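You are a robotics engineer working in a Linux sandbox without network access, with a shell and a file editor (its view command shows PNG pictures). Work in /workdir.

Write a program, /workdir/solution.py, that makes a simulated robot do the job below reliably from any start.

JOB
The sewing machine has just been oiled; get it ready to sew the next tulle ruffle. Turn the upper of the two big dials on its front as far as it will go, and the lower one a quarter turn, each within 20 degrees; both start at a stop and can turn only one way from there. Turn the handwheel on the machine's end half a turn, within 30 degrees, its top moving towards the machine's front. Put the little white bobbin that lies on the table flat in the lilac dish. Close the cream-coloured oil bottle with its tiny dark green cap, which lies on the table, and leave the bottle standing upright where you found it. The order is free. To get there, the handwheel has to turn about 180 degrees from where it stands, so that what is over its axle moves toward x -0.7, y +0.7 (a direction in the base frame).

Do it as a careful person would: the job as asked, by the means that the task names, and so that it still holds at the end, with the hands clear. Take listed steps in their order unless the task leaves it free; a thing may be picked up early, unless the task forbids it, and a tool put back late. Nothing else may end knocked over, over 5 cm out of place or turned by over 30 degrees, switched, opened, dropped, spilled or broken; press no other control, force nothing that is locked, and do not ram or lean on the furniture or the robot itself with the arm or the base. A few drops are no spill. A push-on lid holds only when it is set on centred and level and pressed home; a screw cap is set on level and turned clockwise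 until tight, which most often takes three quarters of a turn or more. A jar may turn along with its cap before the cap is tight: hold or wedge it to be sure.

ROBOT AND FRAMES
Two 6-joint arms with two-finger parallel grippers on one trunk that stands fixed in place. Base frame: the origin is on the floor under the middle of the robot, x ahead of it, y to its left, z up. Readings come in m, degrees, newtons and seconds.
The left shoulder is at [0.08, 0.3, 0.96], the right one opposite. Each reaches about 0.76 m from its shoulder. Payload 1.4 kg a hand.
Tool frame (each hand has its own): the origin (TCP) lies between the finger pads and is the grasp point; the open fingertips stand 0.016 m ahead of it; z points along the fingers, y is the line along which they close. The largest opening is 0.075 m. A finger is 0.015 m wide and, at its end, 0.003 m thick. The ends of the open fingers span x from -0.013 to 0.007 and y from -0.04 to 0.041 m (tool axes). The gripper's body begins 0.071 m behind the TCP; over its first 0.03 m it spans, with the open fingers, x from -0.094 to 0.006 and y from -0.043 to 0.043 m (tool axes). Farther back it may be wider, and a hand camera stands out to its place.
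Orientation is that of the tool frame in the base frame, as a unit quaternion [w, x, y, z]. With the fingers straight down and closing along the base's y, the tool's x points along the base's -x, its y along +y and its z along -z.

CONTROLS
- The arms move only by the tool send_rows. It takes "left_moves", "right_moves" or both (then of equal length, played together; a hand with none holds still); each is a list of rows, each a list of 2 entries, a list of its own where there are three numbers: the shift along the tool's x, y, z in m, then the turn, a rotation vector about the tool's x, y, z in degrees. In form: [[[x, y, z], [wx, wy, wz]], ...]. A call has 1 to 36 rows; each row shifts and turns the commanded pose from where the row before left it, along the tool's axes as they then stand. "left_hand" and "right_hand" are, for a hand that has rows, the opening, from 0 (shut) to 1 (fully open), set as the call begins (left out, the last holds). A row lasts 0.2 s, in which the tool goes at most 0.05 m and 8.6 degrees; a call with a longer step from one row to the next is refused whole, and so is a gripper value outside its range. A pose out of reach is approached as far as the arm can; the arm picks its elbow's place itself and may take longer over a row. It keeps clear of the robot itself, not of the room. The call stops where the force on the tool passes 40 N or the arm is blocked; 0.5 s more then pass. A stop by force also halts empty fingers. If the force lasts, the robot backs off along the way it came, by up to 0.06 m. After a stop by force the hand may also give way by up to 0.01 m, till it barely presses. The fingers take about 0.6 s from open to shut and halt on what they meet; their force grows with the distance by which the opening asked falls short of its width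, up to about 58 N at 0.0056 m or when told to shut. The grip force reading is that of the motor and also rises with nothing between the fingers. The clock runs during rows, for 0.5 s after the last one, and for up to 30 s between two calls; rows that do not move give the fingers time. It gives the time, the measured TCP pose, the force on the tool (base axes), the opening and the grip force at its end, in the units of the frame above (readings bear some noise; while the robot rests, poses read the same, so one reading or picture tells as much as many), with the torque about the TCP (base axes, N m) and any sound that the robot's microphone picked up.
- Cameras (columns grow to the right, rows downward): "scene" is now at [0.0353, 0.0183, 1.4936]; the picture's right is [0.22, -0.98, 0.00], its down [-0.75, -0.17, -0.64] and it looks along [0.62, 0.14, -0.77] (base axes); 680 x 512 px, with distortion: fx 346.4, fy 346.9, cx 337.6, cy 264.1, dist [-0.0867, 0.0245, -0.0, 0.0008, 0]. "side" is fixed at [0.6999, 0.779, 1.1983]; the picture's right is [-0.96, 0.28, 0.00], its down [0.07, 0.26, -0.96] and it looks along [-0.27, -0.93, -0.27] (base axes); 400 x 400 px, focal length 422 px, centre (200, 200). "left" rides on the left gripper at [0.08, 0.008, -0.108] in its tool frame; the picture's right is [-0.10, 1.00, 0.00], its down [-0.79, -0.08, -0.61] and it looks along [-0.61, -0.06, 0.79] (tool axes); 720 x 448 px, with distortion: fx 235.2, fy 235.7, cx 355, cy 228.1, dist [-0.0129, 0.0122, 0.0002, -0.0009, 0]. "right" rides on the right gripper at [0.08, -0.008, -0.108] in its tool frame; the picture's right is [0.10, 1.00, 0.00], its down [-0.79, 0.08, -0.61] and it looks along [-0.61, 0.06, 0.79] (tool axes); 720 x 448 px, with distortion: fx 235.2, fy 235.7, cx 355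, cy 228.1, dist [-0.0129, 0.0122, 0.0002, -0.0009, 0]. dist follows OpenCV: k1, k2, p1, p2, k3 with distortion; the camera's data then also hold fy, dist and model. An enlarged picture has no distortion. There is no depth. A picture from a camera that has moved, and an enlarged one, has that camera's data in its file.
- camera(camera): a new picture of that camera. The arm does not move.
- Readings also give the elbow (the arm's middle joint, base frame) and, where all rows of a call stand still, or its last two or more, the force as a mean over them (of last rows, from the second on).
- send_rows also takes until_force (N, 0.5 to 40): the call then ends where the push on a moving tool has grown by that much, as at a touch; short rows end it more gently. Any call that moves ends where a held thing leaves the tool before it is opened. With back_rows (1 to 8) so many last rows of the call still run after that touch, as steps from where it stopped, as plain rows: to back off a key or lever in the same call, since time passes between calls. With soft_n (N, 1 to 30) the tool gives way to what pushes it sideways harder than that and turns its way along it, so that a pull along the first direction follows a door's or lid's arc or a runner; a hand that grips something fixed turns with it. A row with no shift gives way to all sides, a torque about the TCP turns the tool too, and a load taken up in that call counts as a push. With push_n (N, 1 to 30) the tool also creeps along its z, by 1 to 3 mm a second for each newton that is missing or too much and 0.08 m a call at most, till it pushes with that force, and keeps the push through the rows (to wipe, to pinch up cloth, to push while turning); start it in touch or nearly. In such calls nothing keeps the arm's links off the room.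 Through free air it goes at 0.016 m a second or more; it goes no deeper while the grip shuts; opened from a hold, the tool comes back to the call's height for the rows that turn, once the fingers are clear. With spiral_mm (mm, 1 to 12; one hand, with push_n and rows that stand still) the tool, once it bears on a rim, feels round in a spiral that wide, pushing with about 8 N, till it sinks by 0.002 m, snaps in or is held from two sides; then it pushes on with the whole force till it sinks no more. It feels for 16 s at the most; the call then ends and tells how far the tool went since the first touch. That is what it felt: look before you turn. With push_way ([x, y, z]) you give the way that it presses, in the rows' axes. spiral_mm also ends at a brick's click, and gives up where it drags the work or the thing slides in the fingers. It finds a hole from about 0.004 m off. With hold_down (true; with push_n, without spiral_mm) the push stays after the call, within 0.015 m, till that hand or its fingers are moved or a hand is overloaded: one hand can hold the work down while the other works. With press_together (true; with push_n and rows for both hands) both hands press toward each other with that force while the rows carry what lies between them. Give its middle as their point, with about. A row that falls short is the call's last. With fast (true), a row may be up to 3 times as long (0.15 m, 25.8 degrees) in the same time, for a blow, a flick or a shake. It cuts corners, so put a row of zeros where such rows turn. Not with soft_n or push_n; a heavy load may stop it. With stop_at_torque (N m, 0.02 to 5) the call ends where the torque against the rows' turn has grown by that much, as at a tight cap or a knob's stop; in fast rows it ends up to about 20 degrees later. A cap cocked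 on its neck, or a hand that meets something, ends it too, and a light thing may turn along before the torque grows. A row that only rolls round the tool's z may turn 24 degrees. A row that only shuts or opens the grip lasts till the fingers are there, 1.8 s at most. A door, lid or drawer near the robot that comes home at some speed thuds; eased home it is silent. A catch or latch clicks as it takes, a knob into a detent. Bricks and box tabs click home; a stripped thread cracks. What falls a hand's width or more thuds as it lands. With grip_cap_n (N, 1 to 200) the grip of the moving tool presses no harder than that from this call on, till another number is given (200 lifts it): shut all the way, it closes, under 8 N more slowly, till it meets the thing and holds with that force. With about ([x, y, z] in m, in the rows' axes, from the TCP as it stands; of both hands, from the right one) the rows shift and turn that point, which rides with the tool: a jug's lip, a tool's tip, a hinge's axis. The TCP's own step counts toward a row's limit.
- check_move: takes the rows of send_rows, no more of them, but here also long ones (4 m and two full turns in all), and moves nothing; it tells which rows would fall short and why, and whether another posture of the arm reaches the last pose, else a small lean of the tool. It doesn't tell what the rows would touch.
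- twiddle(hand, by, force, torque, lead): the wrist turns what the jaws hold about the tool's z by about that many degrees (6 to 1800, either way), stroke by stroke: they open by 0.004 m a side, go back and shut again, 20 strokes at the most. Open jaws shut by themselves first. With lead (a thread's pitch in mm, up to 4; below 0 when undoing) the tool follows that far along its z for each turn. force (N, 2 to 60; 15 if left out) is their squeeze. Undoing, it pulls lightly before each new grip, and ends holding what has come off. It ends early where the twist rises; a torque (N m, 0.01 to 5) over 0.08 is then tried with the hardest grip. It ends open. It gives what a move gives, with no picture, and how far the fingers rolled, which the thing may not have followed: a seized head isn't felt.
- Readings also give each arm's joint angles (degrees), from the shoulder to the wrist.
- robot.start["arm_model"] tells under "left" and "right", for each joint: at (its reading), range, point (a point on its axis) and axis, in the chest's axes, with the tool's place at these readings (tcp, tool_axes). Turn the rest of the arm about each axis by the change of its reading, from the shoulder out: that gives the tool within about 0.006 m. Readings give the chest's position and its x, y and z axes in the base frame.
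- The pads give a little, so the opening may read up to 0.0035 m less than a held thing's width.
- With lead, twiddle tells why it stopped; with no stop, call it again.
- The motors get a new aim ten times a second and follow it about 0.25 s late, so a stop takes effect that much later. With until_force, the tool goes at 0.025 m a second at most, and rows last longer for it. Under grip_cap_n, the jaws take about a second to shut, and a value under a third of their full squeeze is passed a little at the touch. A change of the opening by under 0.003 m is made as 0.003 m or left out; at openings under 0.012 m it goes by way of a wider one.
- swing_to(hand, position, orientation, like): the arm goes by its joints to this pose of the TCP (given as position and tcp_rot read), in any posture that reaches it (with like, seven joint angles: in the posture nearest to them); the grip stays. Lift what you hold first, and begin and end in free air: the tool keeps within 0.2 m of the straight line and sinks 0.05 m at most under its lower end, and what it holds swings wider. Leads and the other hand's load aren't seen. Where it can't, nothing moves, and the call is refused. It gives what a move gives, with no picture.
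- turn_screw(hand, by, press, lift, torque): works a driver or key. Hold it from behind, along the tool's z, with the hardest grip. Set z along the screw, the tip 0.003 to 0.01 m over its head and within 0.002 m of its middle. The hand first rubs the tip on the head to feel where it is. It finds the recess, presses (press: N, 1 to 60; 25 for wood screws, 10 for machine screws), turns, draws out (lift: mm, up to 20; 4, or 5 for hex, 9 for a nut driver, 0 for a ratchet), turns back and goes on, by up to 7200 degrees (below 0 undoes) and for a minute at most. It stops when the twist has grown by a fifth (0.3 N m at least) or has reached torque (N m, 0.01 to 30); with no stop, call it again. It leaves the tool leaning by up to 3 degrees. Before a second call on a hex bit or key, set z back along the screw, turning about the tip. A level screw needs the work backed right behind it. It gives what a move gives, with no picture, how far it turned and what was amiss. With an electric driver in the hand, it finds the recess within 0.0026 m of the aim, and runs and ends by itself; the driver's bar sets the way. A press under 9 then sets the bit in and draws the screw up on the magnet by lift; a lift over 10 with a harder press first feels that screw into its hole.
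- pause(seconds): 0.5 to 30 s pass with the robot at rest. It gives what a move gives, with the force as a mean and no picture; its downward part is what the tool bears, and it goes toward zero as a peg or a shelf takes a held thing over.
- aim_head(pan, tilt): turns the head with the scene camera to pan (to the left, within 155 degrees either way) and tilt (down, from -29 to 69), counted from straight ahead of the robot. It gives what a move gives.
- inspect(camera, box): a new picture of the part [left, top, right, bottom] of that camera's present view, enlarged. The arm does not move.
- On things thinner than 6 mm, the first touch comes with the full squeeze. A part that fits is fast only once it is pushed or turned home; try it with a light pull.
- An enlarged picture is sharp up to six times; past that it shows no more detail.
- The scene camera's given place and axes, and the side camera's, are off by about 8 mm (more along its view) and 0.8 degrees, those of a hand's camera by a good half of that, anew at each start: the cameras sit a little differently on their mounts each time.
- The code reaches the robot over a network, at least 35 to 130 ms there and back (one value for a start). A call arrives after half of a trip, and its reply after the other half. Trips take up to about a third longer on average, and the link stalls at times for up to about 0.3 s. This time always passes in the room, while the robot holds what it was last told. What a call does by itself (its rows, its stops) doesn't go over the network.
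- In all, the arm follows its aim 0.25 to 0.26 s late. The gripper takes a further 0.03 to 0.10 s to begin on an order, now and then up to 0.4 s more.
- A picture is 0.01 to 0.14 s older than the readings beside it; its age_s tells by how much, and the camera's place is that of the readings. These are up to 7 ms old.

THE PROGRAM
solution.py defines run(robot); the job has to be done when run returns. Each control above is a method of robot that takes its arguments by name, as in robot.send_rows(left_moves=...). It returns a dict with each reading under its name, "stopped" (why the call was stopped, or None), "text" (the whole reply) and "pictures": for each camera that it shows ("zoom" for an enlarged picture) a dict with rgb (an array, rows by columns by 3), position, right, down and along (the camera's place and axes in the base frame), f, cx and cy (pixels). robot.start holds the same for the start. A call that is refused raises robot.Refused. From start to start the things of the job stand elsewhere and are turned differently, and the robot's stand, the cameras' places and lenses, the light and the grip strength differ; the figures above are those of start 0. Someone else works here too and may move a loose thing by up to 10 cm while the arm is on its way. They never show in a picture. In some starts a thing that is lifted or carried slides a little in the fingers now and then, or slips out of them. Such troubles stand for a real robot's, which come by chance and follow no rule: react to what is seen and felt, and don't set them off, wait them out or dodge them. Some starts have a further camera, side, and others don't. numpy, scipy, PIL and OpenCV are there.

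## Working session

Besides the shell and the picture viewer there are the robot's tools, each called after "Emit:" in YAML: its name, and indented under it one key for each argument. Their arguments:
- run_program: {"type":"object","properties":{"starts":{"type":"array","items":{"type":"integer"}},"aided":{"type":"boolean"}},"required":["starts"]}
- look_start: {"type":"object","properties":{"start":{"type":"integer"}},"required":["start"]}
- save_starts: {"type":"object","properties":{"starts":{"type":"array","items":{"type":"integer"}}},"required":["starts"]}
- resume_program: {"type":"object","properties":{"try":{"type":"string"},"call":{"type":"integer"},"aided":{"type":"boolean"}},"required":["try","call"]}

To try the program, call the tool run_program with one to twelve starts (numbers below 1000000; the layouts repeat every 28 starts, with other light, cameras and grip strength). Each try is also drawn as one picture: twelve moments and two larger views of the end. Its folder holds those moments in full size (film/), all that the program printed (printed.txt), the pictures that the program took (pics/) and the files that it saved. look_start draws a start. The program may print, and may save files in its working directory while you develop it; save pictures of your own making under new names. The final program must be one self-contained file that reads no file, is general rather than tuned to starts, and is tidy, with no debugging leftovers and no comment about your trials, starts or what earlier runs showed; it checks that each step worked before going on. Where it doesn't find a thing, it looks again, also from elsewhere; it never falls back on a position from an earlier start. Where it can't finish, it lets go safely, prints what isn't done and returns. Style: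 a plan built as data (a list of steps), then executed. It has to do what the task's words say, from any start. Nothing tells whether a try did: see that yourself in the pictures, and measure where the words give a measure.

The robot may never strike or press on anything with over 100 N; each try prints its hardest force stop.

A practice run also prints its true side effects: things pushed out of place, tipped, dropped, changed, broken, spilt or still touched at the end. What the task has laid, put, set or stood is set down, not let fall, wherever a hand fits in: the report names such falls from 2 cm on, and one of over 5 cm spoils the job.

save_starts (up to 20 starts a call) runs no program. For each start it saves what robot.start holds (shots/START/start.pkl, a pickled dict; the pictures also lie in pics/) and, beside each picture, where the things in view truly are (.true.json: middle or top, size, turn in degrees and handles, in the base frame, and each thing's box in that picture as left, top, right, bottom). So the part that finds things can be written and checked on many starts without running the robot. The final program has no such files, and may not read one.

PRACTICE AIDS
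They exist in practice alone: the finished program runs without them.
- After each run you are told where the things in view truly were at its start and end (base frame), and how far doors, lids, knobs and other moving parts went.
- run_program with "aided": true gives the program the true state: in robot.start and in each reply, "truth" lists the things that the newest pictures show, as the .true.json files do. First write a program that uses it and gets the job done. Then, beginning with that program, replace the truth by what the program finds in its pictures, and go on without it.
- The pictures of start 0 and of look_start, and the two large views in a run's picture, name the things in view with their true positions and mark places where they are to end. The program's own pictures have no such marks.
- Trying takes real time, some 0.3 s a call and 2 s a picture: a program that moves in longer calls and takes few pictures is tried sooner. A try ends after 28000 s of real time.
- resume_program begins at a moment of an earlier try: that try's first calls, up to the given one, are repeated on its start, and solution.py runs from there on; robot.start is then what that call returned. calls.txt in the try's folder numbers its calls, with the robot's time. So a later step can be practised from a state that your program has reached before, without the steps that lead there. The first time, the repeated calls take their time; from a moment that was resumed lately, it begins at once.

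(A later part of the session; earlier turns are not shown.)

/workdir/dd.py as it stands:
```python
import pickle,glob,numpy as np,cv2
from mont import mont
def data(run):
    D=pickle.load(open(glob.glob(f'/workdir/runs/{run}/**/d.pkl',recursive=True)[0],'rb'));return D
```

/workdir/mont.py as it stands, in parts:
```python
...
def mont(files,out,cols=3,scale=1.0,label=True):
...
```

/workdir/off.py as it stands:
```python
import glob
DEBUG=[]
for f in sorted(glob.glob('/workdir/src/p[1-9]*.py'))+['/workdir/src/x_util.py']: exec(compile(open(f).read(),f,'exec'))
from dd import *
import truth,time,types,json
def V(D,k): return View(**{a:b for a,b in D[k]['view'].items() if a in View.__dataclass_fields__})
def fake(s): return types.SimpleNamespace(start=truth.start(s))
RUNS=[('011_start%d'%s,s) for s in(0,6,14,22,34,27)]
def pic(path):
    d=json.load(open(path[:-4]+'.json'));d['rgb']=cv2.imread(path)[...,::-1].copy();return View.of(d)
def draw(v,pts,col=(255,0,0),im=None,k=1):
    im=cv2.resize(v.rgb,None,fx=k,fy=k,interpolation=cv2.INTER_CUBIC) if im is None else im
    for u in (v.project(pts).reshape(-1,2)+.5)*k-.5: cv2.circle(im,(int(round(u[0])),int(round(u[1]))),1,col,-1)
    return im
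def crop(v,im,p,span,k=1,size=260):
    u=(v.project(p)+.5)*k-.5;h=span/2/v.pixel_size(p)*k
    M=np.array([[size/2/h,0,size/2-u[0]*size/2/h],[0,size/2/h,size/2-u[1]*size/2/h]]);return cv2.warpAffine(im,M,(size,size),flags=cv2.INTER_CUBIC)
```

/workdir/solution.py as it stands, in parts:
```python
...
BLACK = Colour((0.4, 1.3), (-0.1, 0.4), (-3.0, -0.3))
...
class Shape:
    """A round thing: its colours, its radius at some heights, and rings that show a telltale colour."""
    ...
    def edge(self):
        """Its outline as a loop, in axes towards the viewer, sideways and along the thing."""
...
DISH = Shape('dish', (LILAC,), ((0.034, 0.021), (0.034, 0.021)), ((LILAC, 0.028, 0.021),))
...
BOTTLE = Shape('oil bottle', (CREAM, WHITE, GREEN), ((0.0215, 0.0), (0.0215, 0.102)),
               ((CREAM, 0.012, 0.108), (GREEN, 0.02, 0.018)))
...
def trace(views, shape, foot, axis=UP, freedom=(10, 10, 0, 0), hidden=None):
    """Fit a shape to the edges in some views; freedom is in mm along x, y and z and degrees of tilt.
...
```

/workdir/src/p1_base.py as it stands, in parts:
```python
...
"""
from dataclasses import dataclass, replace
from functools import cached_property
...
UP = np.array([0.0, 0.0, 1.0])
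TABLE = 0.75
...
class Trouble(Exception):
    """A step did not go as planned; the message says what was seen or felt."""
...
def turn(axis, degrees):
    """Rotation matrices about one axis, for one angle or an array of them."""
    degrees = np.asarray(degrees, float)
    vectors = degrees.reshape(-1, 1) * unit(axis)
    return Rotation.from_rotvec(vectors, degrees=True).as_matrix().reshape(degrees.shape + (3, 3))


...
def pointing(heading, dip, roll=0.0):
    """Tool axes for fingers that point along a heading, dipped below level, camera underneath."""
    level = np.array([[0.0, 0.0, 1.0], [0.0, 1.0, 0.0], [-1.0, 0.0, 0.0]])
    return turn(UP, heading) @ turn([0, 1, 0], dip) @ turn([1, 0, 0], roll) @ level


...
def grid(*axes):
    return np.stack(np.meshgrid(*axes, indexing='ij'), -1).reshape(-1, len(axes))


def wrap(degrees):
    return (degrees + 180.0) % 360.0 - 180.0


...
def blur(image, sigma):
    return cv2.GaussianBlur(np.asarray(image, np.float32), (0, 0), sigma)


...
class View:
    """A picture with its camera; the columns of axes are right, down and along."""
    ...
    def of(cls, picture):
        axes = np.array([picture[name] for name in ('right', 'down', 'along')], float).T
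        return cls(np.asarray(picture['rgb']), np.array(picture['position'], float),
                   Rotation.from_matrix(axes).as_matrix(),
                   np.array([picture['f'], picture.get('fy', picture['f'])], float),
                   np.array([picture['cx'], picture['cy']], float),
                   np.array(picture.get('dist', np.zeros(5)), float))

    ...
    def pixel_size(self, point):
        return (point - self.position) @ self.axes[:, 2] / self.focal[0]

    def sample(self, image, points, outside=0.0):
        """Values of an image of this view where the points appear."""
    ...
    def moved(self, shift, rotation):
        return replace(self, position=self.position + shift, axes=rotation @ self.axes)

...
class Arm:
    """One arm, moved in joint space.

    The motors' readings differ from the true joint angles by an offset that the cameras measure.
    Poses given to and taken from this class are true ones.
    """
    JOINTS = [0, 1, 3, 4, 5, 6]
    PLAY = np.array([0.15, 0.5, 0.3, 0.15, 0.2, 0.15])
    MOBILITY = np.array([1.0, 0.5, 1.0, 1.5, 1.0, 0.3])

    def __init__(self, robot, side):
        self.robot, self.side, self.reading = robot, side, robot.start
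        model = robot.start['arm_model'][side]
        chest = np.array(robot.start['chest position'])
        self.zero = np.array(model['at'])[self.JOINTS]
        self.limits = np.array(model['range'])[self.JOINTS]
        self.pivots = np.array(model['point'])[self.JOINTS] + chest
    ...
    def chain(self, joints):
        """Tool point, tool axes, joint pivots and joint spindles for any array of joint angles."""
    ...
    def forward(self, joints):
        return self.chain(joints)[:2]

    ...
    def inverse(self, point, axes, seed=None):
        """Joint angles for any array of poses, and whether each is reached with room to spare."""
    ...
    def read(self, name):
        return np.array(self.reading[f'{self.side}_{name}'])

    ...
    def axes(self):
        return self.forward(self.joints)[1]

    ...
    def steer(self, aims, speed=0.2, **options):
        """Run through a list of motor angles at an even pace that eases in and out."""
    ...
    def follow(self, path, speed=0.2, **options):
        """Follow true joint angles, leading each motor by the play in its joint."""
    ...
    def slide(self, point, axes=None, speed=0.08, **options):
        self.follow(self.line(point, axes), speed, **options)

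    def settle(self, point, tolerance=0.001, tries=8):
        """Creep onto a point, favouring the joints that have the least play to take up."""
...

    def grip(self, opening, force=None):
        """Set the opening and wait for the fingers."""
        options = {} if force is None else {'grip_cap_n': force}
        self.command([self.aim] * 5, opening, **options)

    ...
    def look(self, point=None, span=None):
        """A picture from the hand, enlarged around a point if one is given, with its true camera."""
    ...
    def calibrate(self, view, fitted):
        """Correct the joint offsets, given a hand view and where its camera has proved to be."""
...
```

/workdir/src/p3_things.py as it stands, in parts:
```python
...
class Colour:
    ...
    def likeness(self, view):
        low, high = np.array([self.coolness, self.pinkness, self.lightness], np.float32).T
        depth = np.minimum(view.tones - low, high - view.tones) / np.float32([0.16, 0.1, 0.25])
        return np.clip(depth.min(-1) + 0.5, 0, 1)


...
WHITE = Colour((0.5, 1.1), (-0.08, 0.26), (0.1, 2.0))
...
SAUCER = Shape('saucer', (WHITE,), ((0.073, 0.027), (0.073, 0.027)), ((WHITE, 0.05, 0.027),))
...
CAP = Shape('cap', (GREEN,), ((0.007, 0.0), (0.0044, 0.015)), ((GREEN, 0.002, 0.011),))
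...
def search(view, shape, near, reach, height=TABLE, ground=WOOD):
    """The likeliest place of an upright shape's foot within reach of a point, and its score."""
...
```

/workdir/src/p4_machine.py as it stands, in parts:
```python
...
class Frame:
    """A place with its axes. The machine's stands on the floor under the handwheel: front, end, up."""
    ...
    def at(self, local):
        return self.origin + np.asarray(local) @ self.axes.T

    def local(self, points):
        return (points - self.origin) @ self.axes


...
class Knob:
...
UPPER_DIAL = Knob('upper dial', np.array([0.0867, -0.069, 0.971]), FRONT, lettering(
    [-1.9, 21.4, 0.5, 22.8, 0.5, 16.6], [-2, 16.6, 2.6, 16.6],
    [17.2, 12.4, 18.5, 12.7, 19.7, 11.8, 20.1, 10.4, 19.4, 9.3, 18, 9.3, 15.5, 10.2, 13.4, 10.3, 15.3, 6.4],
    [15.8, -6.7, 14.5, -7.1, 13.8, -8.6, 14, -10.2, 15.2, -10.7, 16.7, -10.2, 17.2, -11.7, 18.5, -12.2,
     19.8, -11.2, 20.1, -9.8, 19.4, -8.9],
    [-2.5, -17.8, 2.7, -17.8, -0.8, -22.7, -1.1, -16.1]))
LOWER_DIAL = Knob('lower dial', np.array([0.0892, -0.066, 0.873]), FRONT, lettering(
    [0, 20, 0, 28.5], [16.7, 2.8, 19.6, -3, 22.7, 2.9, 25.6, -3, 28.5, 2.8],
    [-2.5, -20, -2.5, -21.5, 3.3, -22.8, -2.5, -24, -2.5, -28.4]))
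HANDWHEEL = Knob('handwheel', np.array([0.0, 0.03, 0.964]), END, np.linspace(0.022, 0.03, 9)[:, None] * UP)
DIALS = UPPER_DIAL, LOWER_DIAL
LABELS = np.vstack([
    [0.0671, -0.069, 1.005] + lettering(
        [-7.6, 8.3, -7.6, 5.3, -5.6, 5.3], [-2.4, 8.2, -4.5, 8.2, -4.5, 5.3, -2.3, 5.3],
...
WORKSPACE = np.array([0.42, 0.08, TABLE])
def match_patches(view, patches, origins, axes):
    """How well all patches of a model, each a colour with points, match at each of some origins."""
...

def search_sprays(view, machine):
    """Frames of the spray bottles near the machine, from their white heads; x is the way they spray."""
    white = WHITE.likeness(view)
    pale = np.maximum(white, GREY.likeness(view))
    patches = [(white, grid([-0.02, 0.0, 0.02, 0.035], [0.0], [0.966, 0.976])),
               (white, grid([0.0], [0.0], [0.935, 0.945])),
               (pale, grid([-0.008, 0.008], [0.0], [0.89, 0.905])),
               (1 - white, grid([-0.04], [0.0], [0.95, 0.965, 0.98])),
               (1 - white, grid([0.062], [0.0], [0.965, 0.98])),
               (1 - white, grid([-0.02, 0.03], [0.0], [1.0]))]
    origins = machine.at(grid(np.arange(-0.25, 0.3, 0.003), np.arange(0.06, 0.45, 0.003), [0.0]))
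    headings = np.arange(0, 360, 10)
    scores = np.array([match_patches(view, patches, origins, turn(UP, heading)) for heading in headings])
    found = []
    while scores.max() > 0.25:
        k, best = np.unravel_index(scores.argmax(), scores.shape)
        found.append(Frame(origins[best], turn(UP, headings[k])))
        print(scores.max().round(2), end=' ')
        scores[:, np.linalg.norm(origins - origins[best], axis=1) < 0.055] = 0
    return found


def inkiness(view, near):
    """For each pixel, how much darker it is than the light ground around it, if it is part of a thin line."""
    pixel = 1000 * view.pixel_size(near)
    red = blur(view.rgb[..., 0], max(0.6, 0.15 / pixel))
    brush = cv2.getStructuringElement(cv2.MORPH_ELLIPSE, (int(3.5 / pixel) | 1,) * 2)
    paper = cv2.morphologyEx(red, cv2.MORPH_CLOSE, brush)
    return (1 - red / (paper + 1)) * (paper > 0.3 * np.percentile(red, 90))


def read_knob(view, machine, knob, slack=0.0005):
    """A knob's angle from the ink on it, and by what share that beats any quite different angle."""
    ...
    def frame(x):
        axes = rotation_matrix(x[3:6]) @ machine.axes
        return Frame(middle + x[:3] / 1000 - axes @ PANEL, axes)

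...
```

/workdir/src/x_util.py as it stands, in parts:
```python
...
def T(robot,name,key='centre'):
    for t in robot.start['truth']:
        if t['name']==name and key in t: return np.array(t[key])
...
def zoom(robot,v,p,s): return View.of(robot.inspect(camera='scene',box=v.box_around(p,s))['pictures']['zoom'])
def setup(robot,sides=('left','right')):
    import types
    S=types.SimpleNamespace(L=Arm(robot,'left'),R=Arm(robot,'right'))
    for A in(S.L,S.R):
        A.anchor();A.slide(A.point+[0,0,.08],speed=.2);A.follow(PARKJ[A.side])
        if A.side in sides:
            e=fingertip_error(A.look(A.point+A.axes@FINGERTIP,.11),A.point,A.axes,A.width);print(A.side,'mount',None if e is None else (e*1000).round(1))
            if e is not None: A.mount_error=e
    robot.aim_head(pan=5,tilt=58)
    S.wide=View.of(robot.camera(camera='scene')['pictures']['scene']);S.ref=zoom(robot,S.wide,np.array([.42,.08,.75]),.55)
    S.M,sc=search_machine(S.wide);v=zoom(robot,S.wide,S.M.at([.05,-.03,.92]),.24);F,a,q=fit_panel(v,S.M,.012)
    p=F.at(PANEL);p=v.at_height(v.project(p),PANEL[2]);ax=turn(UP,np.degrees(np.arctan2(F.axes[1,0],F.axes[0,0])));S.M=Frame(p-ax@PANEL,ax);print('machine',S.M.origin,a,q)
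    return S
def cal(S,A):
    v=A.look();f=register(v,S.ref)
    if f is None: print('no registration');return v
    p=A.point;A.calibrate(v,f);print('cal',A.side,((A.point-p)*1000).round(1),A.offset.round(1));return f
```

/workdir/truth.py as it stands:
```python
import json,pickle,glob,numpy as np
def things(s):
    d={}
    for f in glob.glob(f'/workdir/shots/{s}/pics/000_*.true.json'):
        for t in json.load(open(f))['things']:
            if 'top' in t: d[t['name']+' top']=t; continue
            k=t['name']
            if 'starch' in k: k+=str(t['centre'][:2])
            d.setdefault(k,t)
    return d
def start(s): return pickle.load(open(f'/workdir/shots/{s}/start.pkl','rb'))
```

View /workdir/pics/m.png

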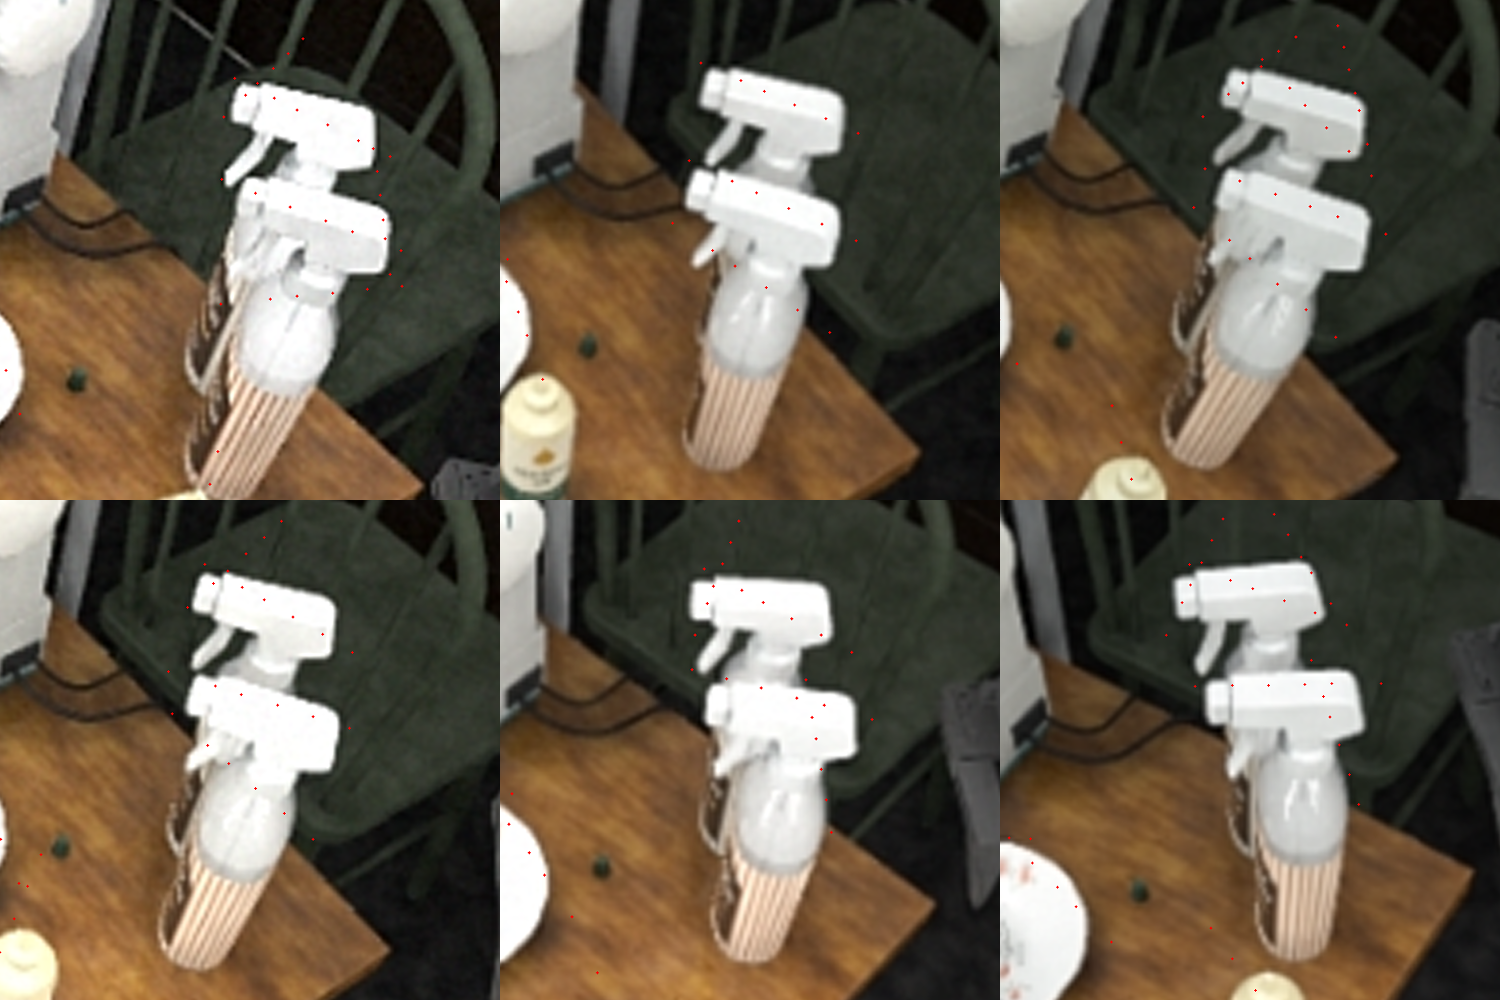

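```bash
cd /workdir && cat > t14.py <<'E'
from off import *
ims=[]
for run,s in RUNS[:5:2]:
    D=data(run);v=V(D,'capz');T=truth.things(s)
    f,sc=search(v,CAP,np.array(T['oil bottle cap']['centre']),.05);err=(f-T['oil bottle cap']['centre'])*[1,1,0]
    for k,t in T.items():
        if 'spray bottle' in k:
            c=np.array(t['centre'])*[1,1,0]+err;ax=turn(UP,t['yaw']-90)
            g=grid(np.arange(1.02,.84,-.0004),np.arange(.08,-.06,-.0004));P=c+np.c_[g[:,1],0*g[:,0],g[:,0]]@ax.T
            im=v.sample(v.rgb,P).reshape(450,-1,3).astype(np.uint8).copy()
            for z in range(0,450,25): im[z,::3]=(255,255,0)
            for y in range(0,350,25): im[::3,y]=(255,255,0) if y!=200 else (255,0,0)
            ims.append(im);print(s,t['centre'],t['yaw'])
mont(ims,'pics/m.png',3,1.3)
E
python3 t14.py
```

```text
Traceback (most recent call last):
  File "/workdir/t14.py", line 10, in <module>
    im=v.sample(v.rgb,P).reshape(450,-1,3).astype(np.uint8).copy()
       ~~~~~~~~~~~~~~~~~~~~~~~~~^^^^^^^^^^
ValueError: cannot reshape array of size 473550 into shape (450,newaxis,3)
```

View /workdir/pics/m.png

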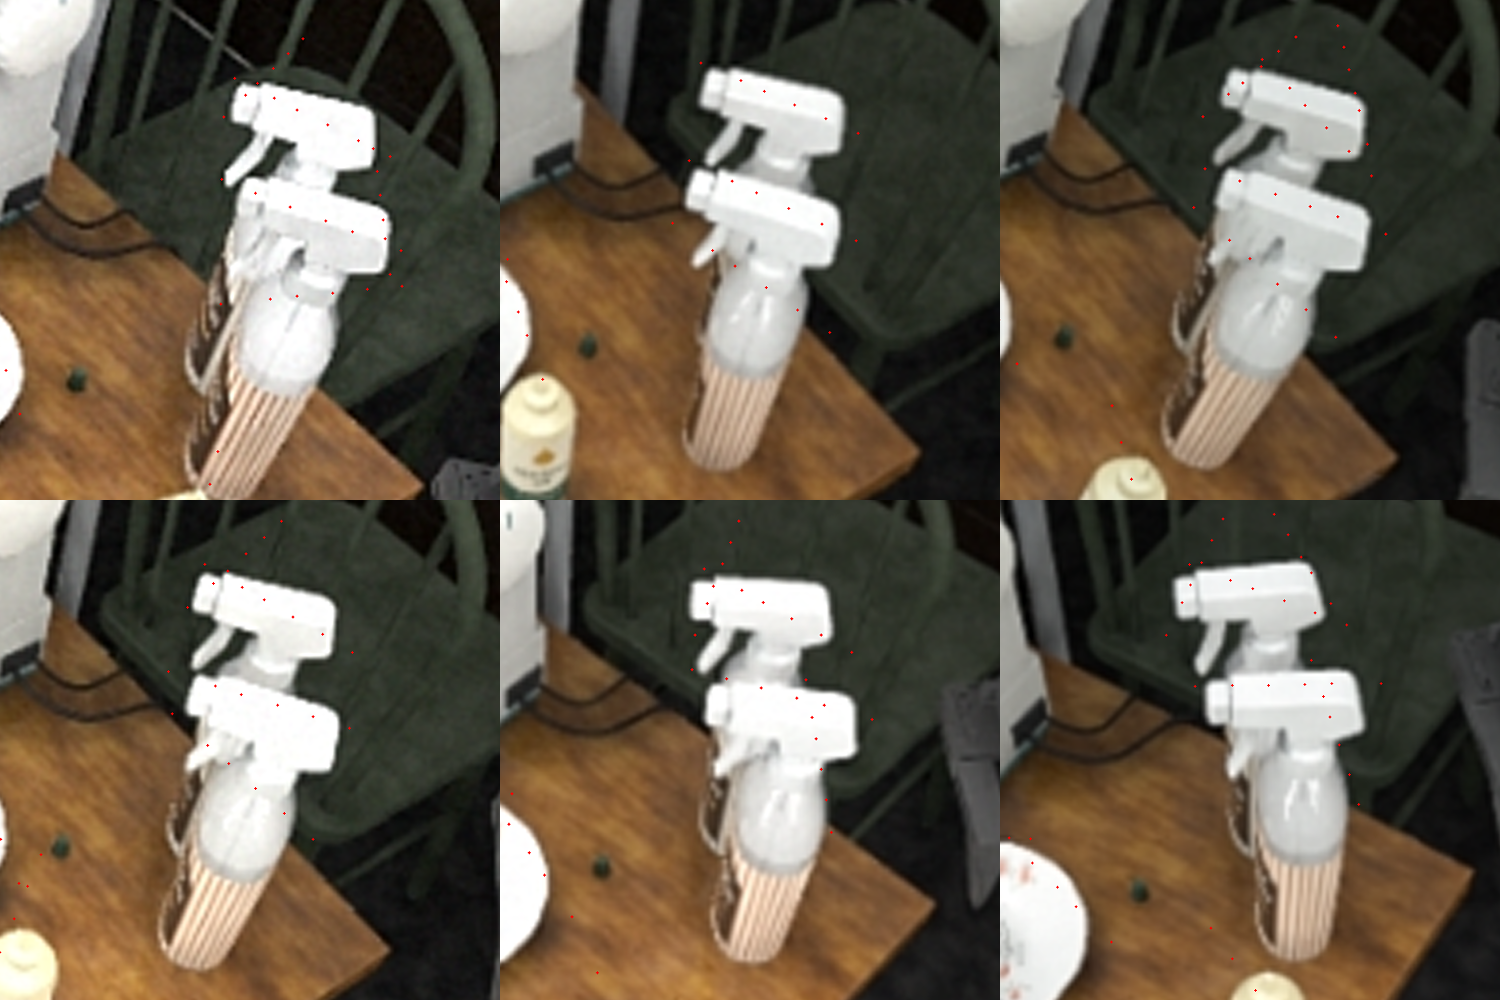

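```bash
cd /workdir && sed -i 's/np.arange(1.02,.84,-.0004),np.arange(.08,-.06,-.0004)/1.02-.0004*np.arange(450),.08-.0004*np.arange(350)/' t14.py && python3 t14.py && cp pics/m.png pics/m_spray.png
```

```text
0 [0.627, -0.172, 0.865] 173.0
0 [0.709, -0.169, 0.865] 177.0
14 [0.486, -0.03, 0.865] 173.0
34 [0.627, -0.172, 0.865] 173.0
34 [0.709, -0.169, 0.865] 177.0
```

View /workdir/pics/m_spray.png

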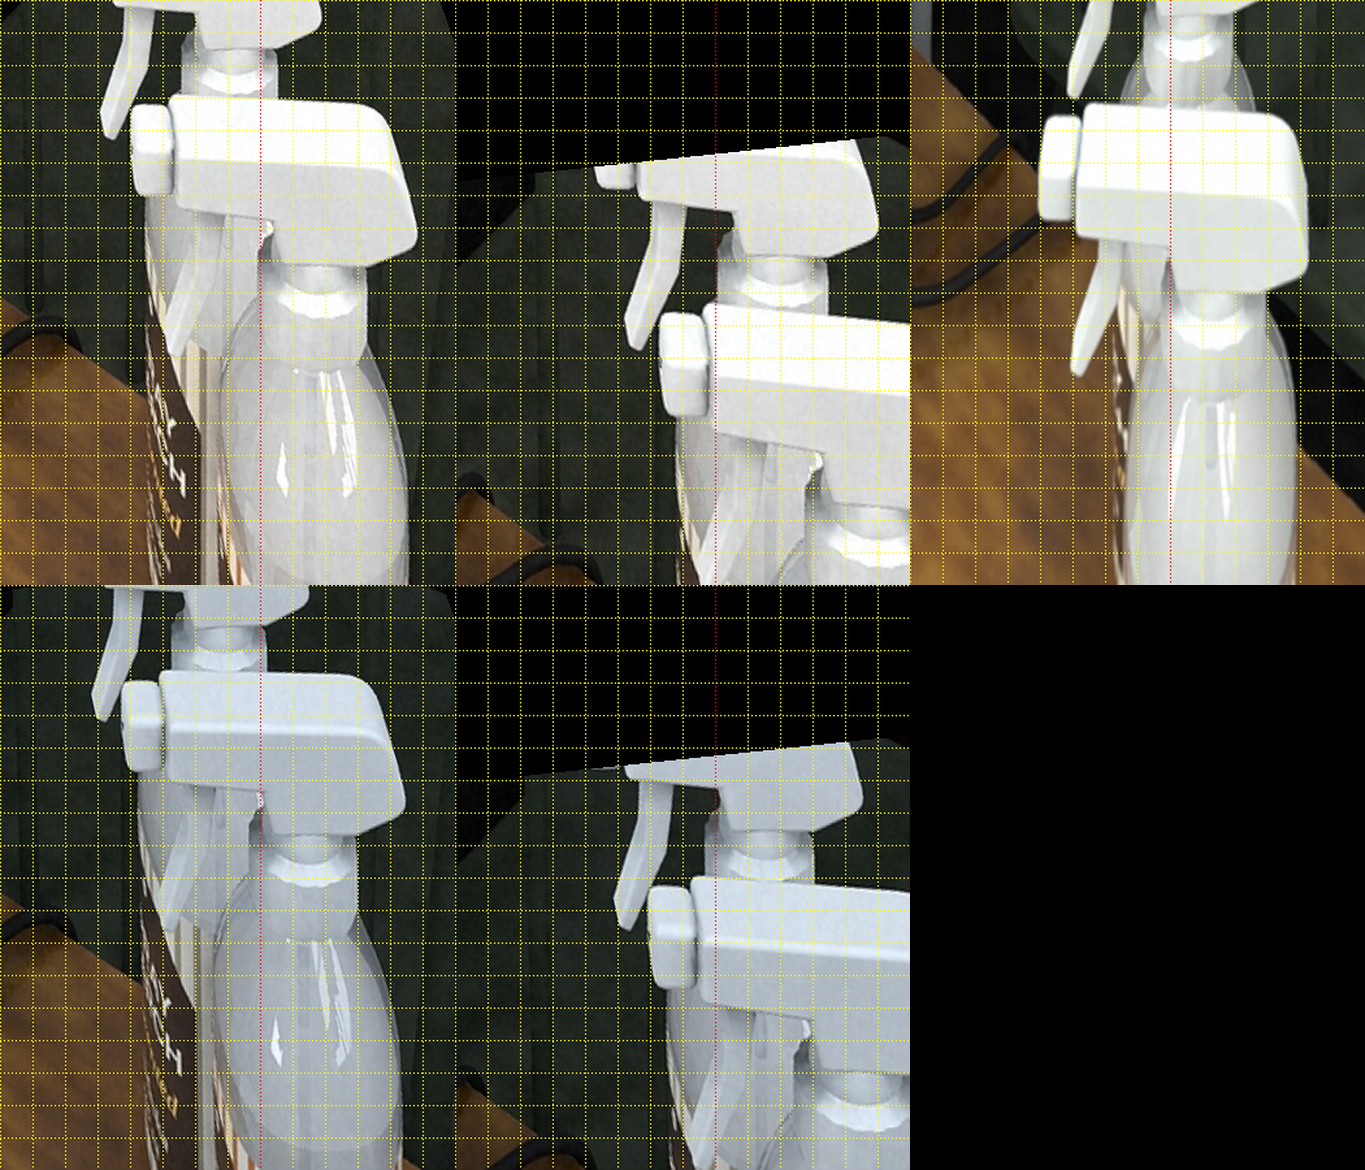

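```bash
cd /workdir && python3 - <<'E'
p='/workdir/src/p4_machine.py';s=open(p).read()
a=s.index("def search_sprays");b=s.index("def inkiness")
s=s[:a]+'''def search_sprays(view, machine):
    """Frames of the spray bottles beside the machine, from their white heads; x is the way they spray."""
    white = blur(WHITE.likeness(view), 0.002 / view.pixel_size(WORKSPACE))
    patches = [(white, grid([-0.03, -0.01, 0.01, 0.02], [0], [0.965, 0.983])),
               (white, grid([0.035], [0], [0.967, 0.98])), (white, grid([-0.036], [0], [0.95, 0.965])),
               (white, grid([-0.013], [0], [0.94, 0.92, 0.9, 0.88])),
               (1 - white, grid([-0.05], [0], [0.95, 0.965, 0.98])), (1 - white, grid([0.047], [0], [0.965, 0.98])),
               (1 - white, grid([-0.036], [0], [0.997])), (1 - white, grid([-0.04], [0], [0.93])),
               (1 - white, grid([-0.025, 0.0, 0.025], [0], [0.997]) * [1, 1, 1]),
               (1 - white, grid([0.04, 0.05], [0], [0.94, 0.95]))]
    patches[8] = (1 - 0.5 * white, patches[8][1])
    origins = machine.at(grid(np.arange(-0.25, 0.3, 0.002), np.arange(0.06, 0.45, 0.002), [0.0]))
    headings = np.arange(0, 360, 10)
    scores = np.array([match_patches(view, patches, origins, turn(UP, heading)) for heading in headings])
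    found = []
    while scores.max() > 0.25:
        k, best = np.unravel_index(scores.argmax(), scores.shape)
        found.append((Frame(origins[best], turn(UP, headings[k])), scores.max()))
        scores[:, np.linalg.norm(origins - origins[best], axis=1) < 0.055] = 0
    return found


'''+s[b:]
open(p,'w').write(s)
E
cat > t13.py <<'E'
from off import *
for s in range(0,40,2):
    v=View.of(truth.start(s)['pictures']['scene']);M=Frame(np.array(truth.things(s)['handwheel']['pivot'])*[1,1,0],turn(UP,135));t=time.time()
    f,sc=search(v,SAUCER,WORKSPACE,.5);e=(f-M.at([.12,.078,0]))*[1,1,0]
    F=search_sprays(v,M)
    print(s,' '.join('(%d %d %d %.2f)'%(*(M.local(f.origin-e)[:2]*1000),np.degrees(np.arctan2(f.axes[1,0],f.axes[0,0])),q) for f,q in F[:5]),round(time.time()-t,1))
E
python3 t13.py
```

```text
0 (-67 176 80 0.93) (-1 238 89 0.55) 2.1
2 (-62 170 89 0.96) (-4 226 80 0.73) 2.2
4 (-79 168 89 0.90) (-19 228 80 0.70) 2.3
6 (-67 170 89 0.95) (-7 230 80 0.74) (46 268 40 0.25) 2.2
8 (-69 169 89 0.96) (-13 227 80 0.76) 2.3
10 (-70 168 89 0.96) (-14 228 80 0.67) 2.4
12 (-72 169 89 0.92) (-14 227 80 0.67) 2.2
14 (-68 174 89 0.97) (-12 230 80 0.80) 2.1
16 (-64 163 89 0.96) (-10 221 89 0.69) 2.0
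18 (-71 168 80 0.92) (-13 230 80 0.64) 2.1
20 (-57 166 89 0.95) (0 228 89 0.64) 2.1
22 (-67 169 89 0.97) (-9 227 80 0.73) 1.8
24 (-72 169 89 0.93) (-8 229 80 0.69) 2.0
26 (-62 168 89 0.94) (-6 230 89 0.65) (201 404 -160 0.35) 2.4
28 (-69 169 89 0.92) (-11 229 89 0.66) 2.5
30 (-68 172 89 0.93) (-6 234 89 0.62) 2.4
32 (-74 167 89 0.96) (-14 227 80 0.70) 2.3
34 (-74 167 89 0.92) (-16 225 80 0.70) 2.3
36 (-73 168 89 0.95) (-15 228 80 0.67) (34 256 40 0.26) 2.3
38 (-69 164 89 0.97) (-13 222 80 0.74) 2.2
```

```bash
cd /workdir && python3 - <<'E'
p='/workdir/src/p4_machine.py';s=open(p).read()
s=s.replace('''               (1 - white, grid([-0.025, 0.0, 0.025], [0], [0.997]) * [1, 1, 1]),
               (1 - white, grid([0.04, 0.05], [0], [0.94, 0.95]))]
    patches[8] = (1 - 0.5 * white, patches[8][1])
''','''               (1 - white / 2, grid([-0.025, 0.0, 0.025], [0], [0.997])),
               (1 - white, grid([0.04, 0.05], [0], [0.94, 0.95]))]
''').replace("while scores.max() > 0.25:","while scores.max() > 0.45:").replace("found.append((Frame(origins[best], turn(UP, headings[k])), scores.max()))","found.append(Frame(origins[best], turn(UP, headings[k])))")
s=s.replace("DIALS = UPPER_DIAL, LOWER_DIAL\n","DIALS = UPPER_DIAL, LOWER_DIAL\nWHEEL_RIM = Shape('handwheel', (WHITE,), ((0.036, -0.028), (0.035, -0.004)), ())\n")
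s=s.replace('''def inkiness(''','''def search_cloth(view):
    """Places on the table that black cloth covers, each with its distance from the cloth's edge."""
    xs, ys = np.arange(0.15, 0.9, 0.005), np.arange(-0.1, 0.75, 0.005)
    points = grid(xs, ys, [TABLE + 0.01]).reshape(len(xs), len(ys), 3)
    black = blur(view.sample(BLACK.likeness(view), points), 1.5) > 0.5
    labels, _ = ndimage.label(ndimage.binary_fill_holes(ndimage.binary_closing(black, iterations=2)))
    return points, ndimage.distance_transform_edt(labels > 0) * 0.005


def inkiness(''')
open(p,'w').write(s)
p='/workdir/src/p1_base.py';s=open(p).read()
s=s.replace('''    MOBILITY =''','''    STIFFNESS = np.array([1.4, 1.4, 1.4, 0.175, 0.175, 0.175])
    MOBILITY =''')
s=s.replace('''    def grip(self, opening, force=None):''','''    def bearing(self, joints, force, tip):
        """Motor angles at which a point of the tool, held in this posture, pushes with a force."""
        point, axes, pivots, spindles = self.chain(joints)
        torques = np.cross(spindles, point + axes @ tip - pivots) @ force
        return joints - self.offset + torques / self.STIFFNESS

    def grip(self, opening, force=None):''')
open(p,'w').write(s)
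E
cat > src/p5_room.py <<'E'


# ---------------------------------------------------------------- keeping clear

BASE = Frame(np.zeros(3), np.eye(3))
PARKED = {'left': np.array([-50.0, -35, 145, -20, 90, 0]), 'right': np.array([-10.0, -35, 145, -20, 90, 0])}
FINGER_BALLS = np.array([
    (0.002, 0.012, 0.004), (0.002, 0.0, 0.004), (-0.008, 0.0, 0.004), (0.001, -0.015, 0.006), (-0.02, -0.015, 0.006),
    (0.0, -0.035, 0.009), (-0.02, -0.035, 0.009), (-0.04, -0.035, 0.009), (-0.005, -0.058, 0.013),
    (-0.03, -0.058, 0.013), (-0.055, -0.058, 0.013), (-0.085, -0.062, 0.01)])
HAND_BALLS = np.array(
    [(x, y, -0.085, 0.018) for x in (-0.01, -0.044, -0.078) for y in (-0.028, 0.028)]
    + [(-0.044, 0.0, z, 0.033) for z in (-0.11, -0.14, -0.17)]
    + [(x, 0.0, -0.122, 0.01) for x in (0.01, 0.035, 0.06)])


@dataclass
class Block:
    """A box in a frame, with its edges along z rounded."""
    frame: Frame
    low: tuple
    high: tuple
    rounding: float = 0.0

    def distance(self, points):
        local = self.frame.local(points)
        beyond = np.maximum(self.low - local, local - self.high)
        flat = beyond[..., :2] + self.rounding
        sideways = np.linalg.norm(np.maximum(flat, 0), axis=-1) + np.minimum(flat.max(-1), 0) - self.rounding
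        return (np.hypot(np.maximum(sideways, 0), np.maximum(beyond[..., 2], 0))
                + np.minimum(np.maximum(sideways, beyond[..., 2]), 0))


def post(foot, radius, height, axes=np.eye(3)):
    return Block(Frame(foot, axes), (-radius, -radius, 0), (radius, radius, height), radius)


def machine_blocks(machine):
    def knob(control, radius, depth, proud):
        axis = machine.axes @ control.axis
        axes = np.stack([UP, np.cross(axis, UP), axis], 1)
        return [post(machine.at(control.centre) - depth * axis, radius, depth + proud, axes)]

    return {'machine': [Block(machine, (-0.06, -0.38, TABLE), (0.067, 0.0, 1.022), 0.01),
                        Block(machine, (-0.07, -0.38, TABLE), (0.09, 0.003, 0.828), 0.01),
                        Block(machine, (-0.045, -0.38, 1.0), (0.045, -0.01, 1.04)),
                        Block(machine, (-0.045, -0.2, 1.0), (-0.01, -0.085, 1.1)),
                        Block(machine, (0.035, 0.0, 0.845), (0.053, 0.009, 0.877))],
            UPPER_DIAL.name: knob(UPPER_DIAL, 0.029, 0.02, 0.005),
            LOWER_DIAL.name: knob(LOWER_DIAL, 0.037, 0.022, 0.005),
            HANDWHEEL.name: knob(HANDWHEEL, 0.036, 0.03, 0.0)}


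def spray_blocks(frame):
    return [Block(frame, (-0.04, -0.04, TABLE), (0.014, 0.04, 0.89), 0.026),
            Block(frame, (-0.033, -0.028, 0.89), (0.007, 0.028, 0.93), 0.019),
            Block(frame, (-0.043, -0.014, 0.92), (0.042, 0.014, 0.982), 0.005)]


def body_balls(arm, joints, width):
    """Centres and radii of balls that cover the fingers (first), the hand and the forearm."""
    x, z, radius = np.repeat(FINGER_BALLS, 2, 0).T
    fingers = np.stack([x, np.tile([-1, 1], len(FINGER_BALLS)) * (width / 2 + radius), z, radius], -1)
    hand = np.vstack([fingers, HAND_BALLS, np.r_[arm.mount.position + [0.007, 0, -0.01], 0.021]])
    point, axes, pivots, spindles = arm.chain(joints)
    outward = np.sign(np.sum(spindles[..., 4, :] * (pivots[..., 4, :] - pivots[..., 5, :]), -1, keepdims=True))
    forearm = [pivots[..., 3, :] + share * (pivots[..., 2, :] - pivots[..., 3, :]) for share in (0, 0.25, 0.5, 0.75, 1)]
    links = np.stack([pivots[..., 4, :] + 0.025 * outward * spindles[..., 4, :]] + forearm, -2)
    centres = point[..., None, :] + hand[:, :3] @ np.swapaxes(axes, -1, -2)
    return np.concatenate([centres, links], -2), np.r_[hand[:, 3], 0.04, [0.045] * 5]


class Room:
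    """What the arms must keep clear of, by name, and ways around it."""

    def __init__(self):
        self.blocks = {'table': [Block(BASE, (0.1, -0.6, 0.0), (1.5, 1.5, TABLE))],
                       'stand': [Block(BASE, (-0.3, -0.45, 0.0), (0.125, 0.45, 0.87))]}

    def clearance(self, arm, joints, width=None, touch=()):
        """The gap to the nearest obstacle in each posture; the fingers' ends may meet those in touch."""
        centres, radii = body_balls(arm, joints, arm.width if width is None else width)
        gaps = np.full(centres.shape[:-1], 1.0)
        for name, blocks in self.blocks.items():
            first = 16 if name in touch else 0
            for block in blocks:
                gaps[..., first:] = np.minimum(gaps[..., first:], block.distance(centres[..., first:, :]))
        return (gaps - radii).min(-1)

    def route(self, arm, goal, margin=0.025):
        """Postures to pass through on the shortest clear way to a goal, the goal included."""
        ends = np.array([arm.joints, goal])
        points, axes = arm.forward(ends)
        end_gaps = self.clearance(arm, ends)
        nodes = [ends, [PARKED[arm.side]]]
        for end, point, facing in zip(ends, points, axes):
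            ways = grid([0, 0.04, 0.1, 0.18], [0, 0.04, 0.1, 0.2])[1:] @ [-facing[:, 2], UP]
            joints, reached = arm.inverse(point + ways, facing, end)
            nodes.append(joints[reached])
        nodes = np.vstack(nodes)
        nodes = np.vstack([nodes, [nodes[0] + share * (nodes[1] - nodes[0]) + lift
                                   for share in (0.3, 0.7) for lift in ([0, -20, 0, 0, 0, 0], [0, -30, 20, 0, 0, 0])]])

        def clear(a, b):
            path = np.linspace(a, b, int(np.abs(a - b).max() / 1.5) + 3)
            away = np.linalg.norm(arm.forward(path)[0][:, None] - points, axis=-1)
            needed = np.minimum((end_gaps - 0.003 + 0.08 * away).min(1), margin)
            return np.all(self.clearance(arm, path) >= needed)

        queue, settled = [(0.0, 0.0, [0])], set()
        while queue:
            _, cost, way = heapq.heappop(queue)
            if way[-1] in settled or len(way) > 1 and not clear(nodes[way[-2]], nodes[way[-1]]):
                continue
            if way[-1] == 1:
                return nodes[way[1:]]
            settled.add(way[-1])
            for k in set(range(len(nodes))) - settled:
                further = cost + 10 + np.linalg.norm(nodes[k] - nodes[way[-1]])
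                heapq.heappush(queue, (further + np.linalg.norm(nodes[k] - goal), further, way + [k]))
        raise Trouble(f'the {arm.side} arm has no clear way')

    def travel(self, arm, goal, speed=0.2):
        for joints in self.route(arm, goal):
            arm.follow(joints, speed)
E
sed -i 's/^from dataclasses import dataclass, replace/import heapq\nfrom dataclasses import dataclass, replace/' src/p1_base.py
python3 - <<'E'
p='/workdir/src/x_util.py';s=open(p).read()
s=s.replace("    return S\n","""    S.room=Room();B=S.room.blocks;B.update(machine_blocks(S.M));B['sprays']=sum([spray_blocks(f) for f in search_sprays(S.wide,S.M)],[]);S.at={}
    for sh,r,h in((SAUCER,.074,.028),(DISH,.034,.021),(BOTTLE,.022,.137)):
        f,sc=search(S.wide,sh,WORKSPACE,.45);f,_,q=trace([zoom(robot,S.wide,f+sh.middle*UP,.2)],sh,f);S.at[sh.name]=f;B[sh.name]=[post(f,r,h)]
    B['oil bottle']=[post(S.at['oil bottle'],.022,.112),post(S.at['oil bottle'],.011,.137)]
    B['cloth']=[post(S.M.at([.3,-.17,.75]),.16,.035),post(S.M.at([.3,-.19,.75]),.09,.1)]
    print(len(B['sprays'])//3,'sprays',S.at)
    return S
def visit(S,A,p,R):
    q,ok=A.inverse(np.array(p,float),R);assert ok,('unreachable',p,q)
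    r=S.room.route(A,q);print('route',len(r),'gap',S.room.clearance(A,q).round(3))
    for j in r: A.follow(j)
def truth_now(A,*names):
    T=A.robot.camera(camera='scene')['truth']
    return [(t['name'],t.get('now',t.get('centre')),t.get('tilt')) for t in T if t['name'] in names and 'top' not in t]
""")
open(p,'w').write(s)
E
cat > e8.py <<'E'
def run(robot):
    S=setup(robot,('right',));A=S.R;M=S.M;room=S.room
    visit(S,A,M.at([.15,.2,1.0]),pointing(20,60));cal(S,A)
    K=HANDWHEEL;c=M.at(K.centre);n=M.axes@K.axis;tip=np.array([.001,0,.014]);r=.024
    spot=lambda a,h=0:c+r*(turn(n,a)@UP)+np.multiply.outer(h,n)
    G=grid(np.arange(-15,46,5),np.arange(-10,41,10),np.arange(-60,61,20));R=np.array([pointing(*g) for g in G])
    P=spot(np.array([0,45,90,135,180,90]),np.array([.002]*5+[.03]))
    q,ok=A.inverse(P[None]-(R@tip)[:,None],R[:,None]);gap=room.clearance(A,q,0,('handwheel',)).min(1)
    sc=np.where(ok.all(1),np.minimum(gap,.02)*50+(R[:,:,2]@-n)-abs(G[:,2])/600,-9);i=sc.argmax();R=R[i];print(G[i],gap[i],q[i,2],ok.all(1).sum())
    visit(S,A,spot(30,.035)-R@tip,R);A.grip(0)
    v=A.look(c,.13);f,_,qq=trace([v],WHEEL_RIM,c,n,(6,6,6,0));print('wheel',((f-c)*1000).round(1),qq);pickle.dump((vars(v),f,n),open('w.pkl','wb'))
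    A.calibrate(v,v.moved(c-f,np.eye(3)));print('mark',read_knob(v.moved(c-f,np.eye(3)),M,K,.001))
    A.slide(spot(0,.012)-R@tip,R);A.settle(spot(0,.012)-R@tip,.0015)
    def state():
        d=A.point+A.axes@tip-c;return np.degrees(np.arctan2(d@np.cross(n,UP),d@UP)),np.linalg.norm(d-(d@n)*n),d@n
    def rec(t):
        a,rr,h=state();print(t,'a %.0f r %.1f h %.1f'%(a,rr*1e3,h*1e3),A.read('wrist_force'),(A.aim-A.motors).round(1))
    for h in(.008,.004,0,-.004): A.slide(spot(0,h)-R@tip,R,speed=.02);rec(h)
    N=8
    def press(a,N,T):
        q,_=A.inverse(spot(a,h0)-R@tip,R,A.joints);t=np.cross(n,turn(n,a)@UP);A.steer([A.bearing(q,-N*n+T*t,tip)],.04)
    h0=state()[2];press(0,N,0);rec('press');h0=state()[2];T=0
    for k in range(16):
        a=state()[0];press(a+15,N,T);rec('T%.0f'%T)
        if wrap(state()[0]-a)<6: T=min(T+1,5)
        if k%4==3: print(truth_now(A,'handwheel'))
        if wrap(state()[0]-90)>75: break
    a=state()[0];press(a,0,0);A.slide(spot(a,.03)-R@tip,R);room.travel(A,PARKED['right']);print(truth_now(A,'handwheel'))
E
cat src/p[1-5]*.py src/x_util.py e8.py > solution.py
```

```text
(no output)
```

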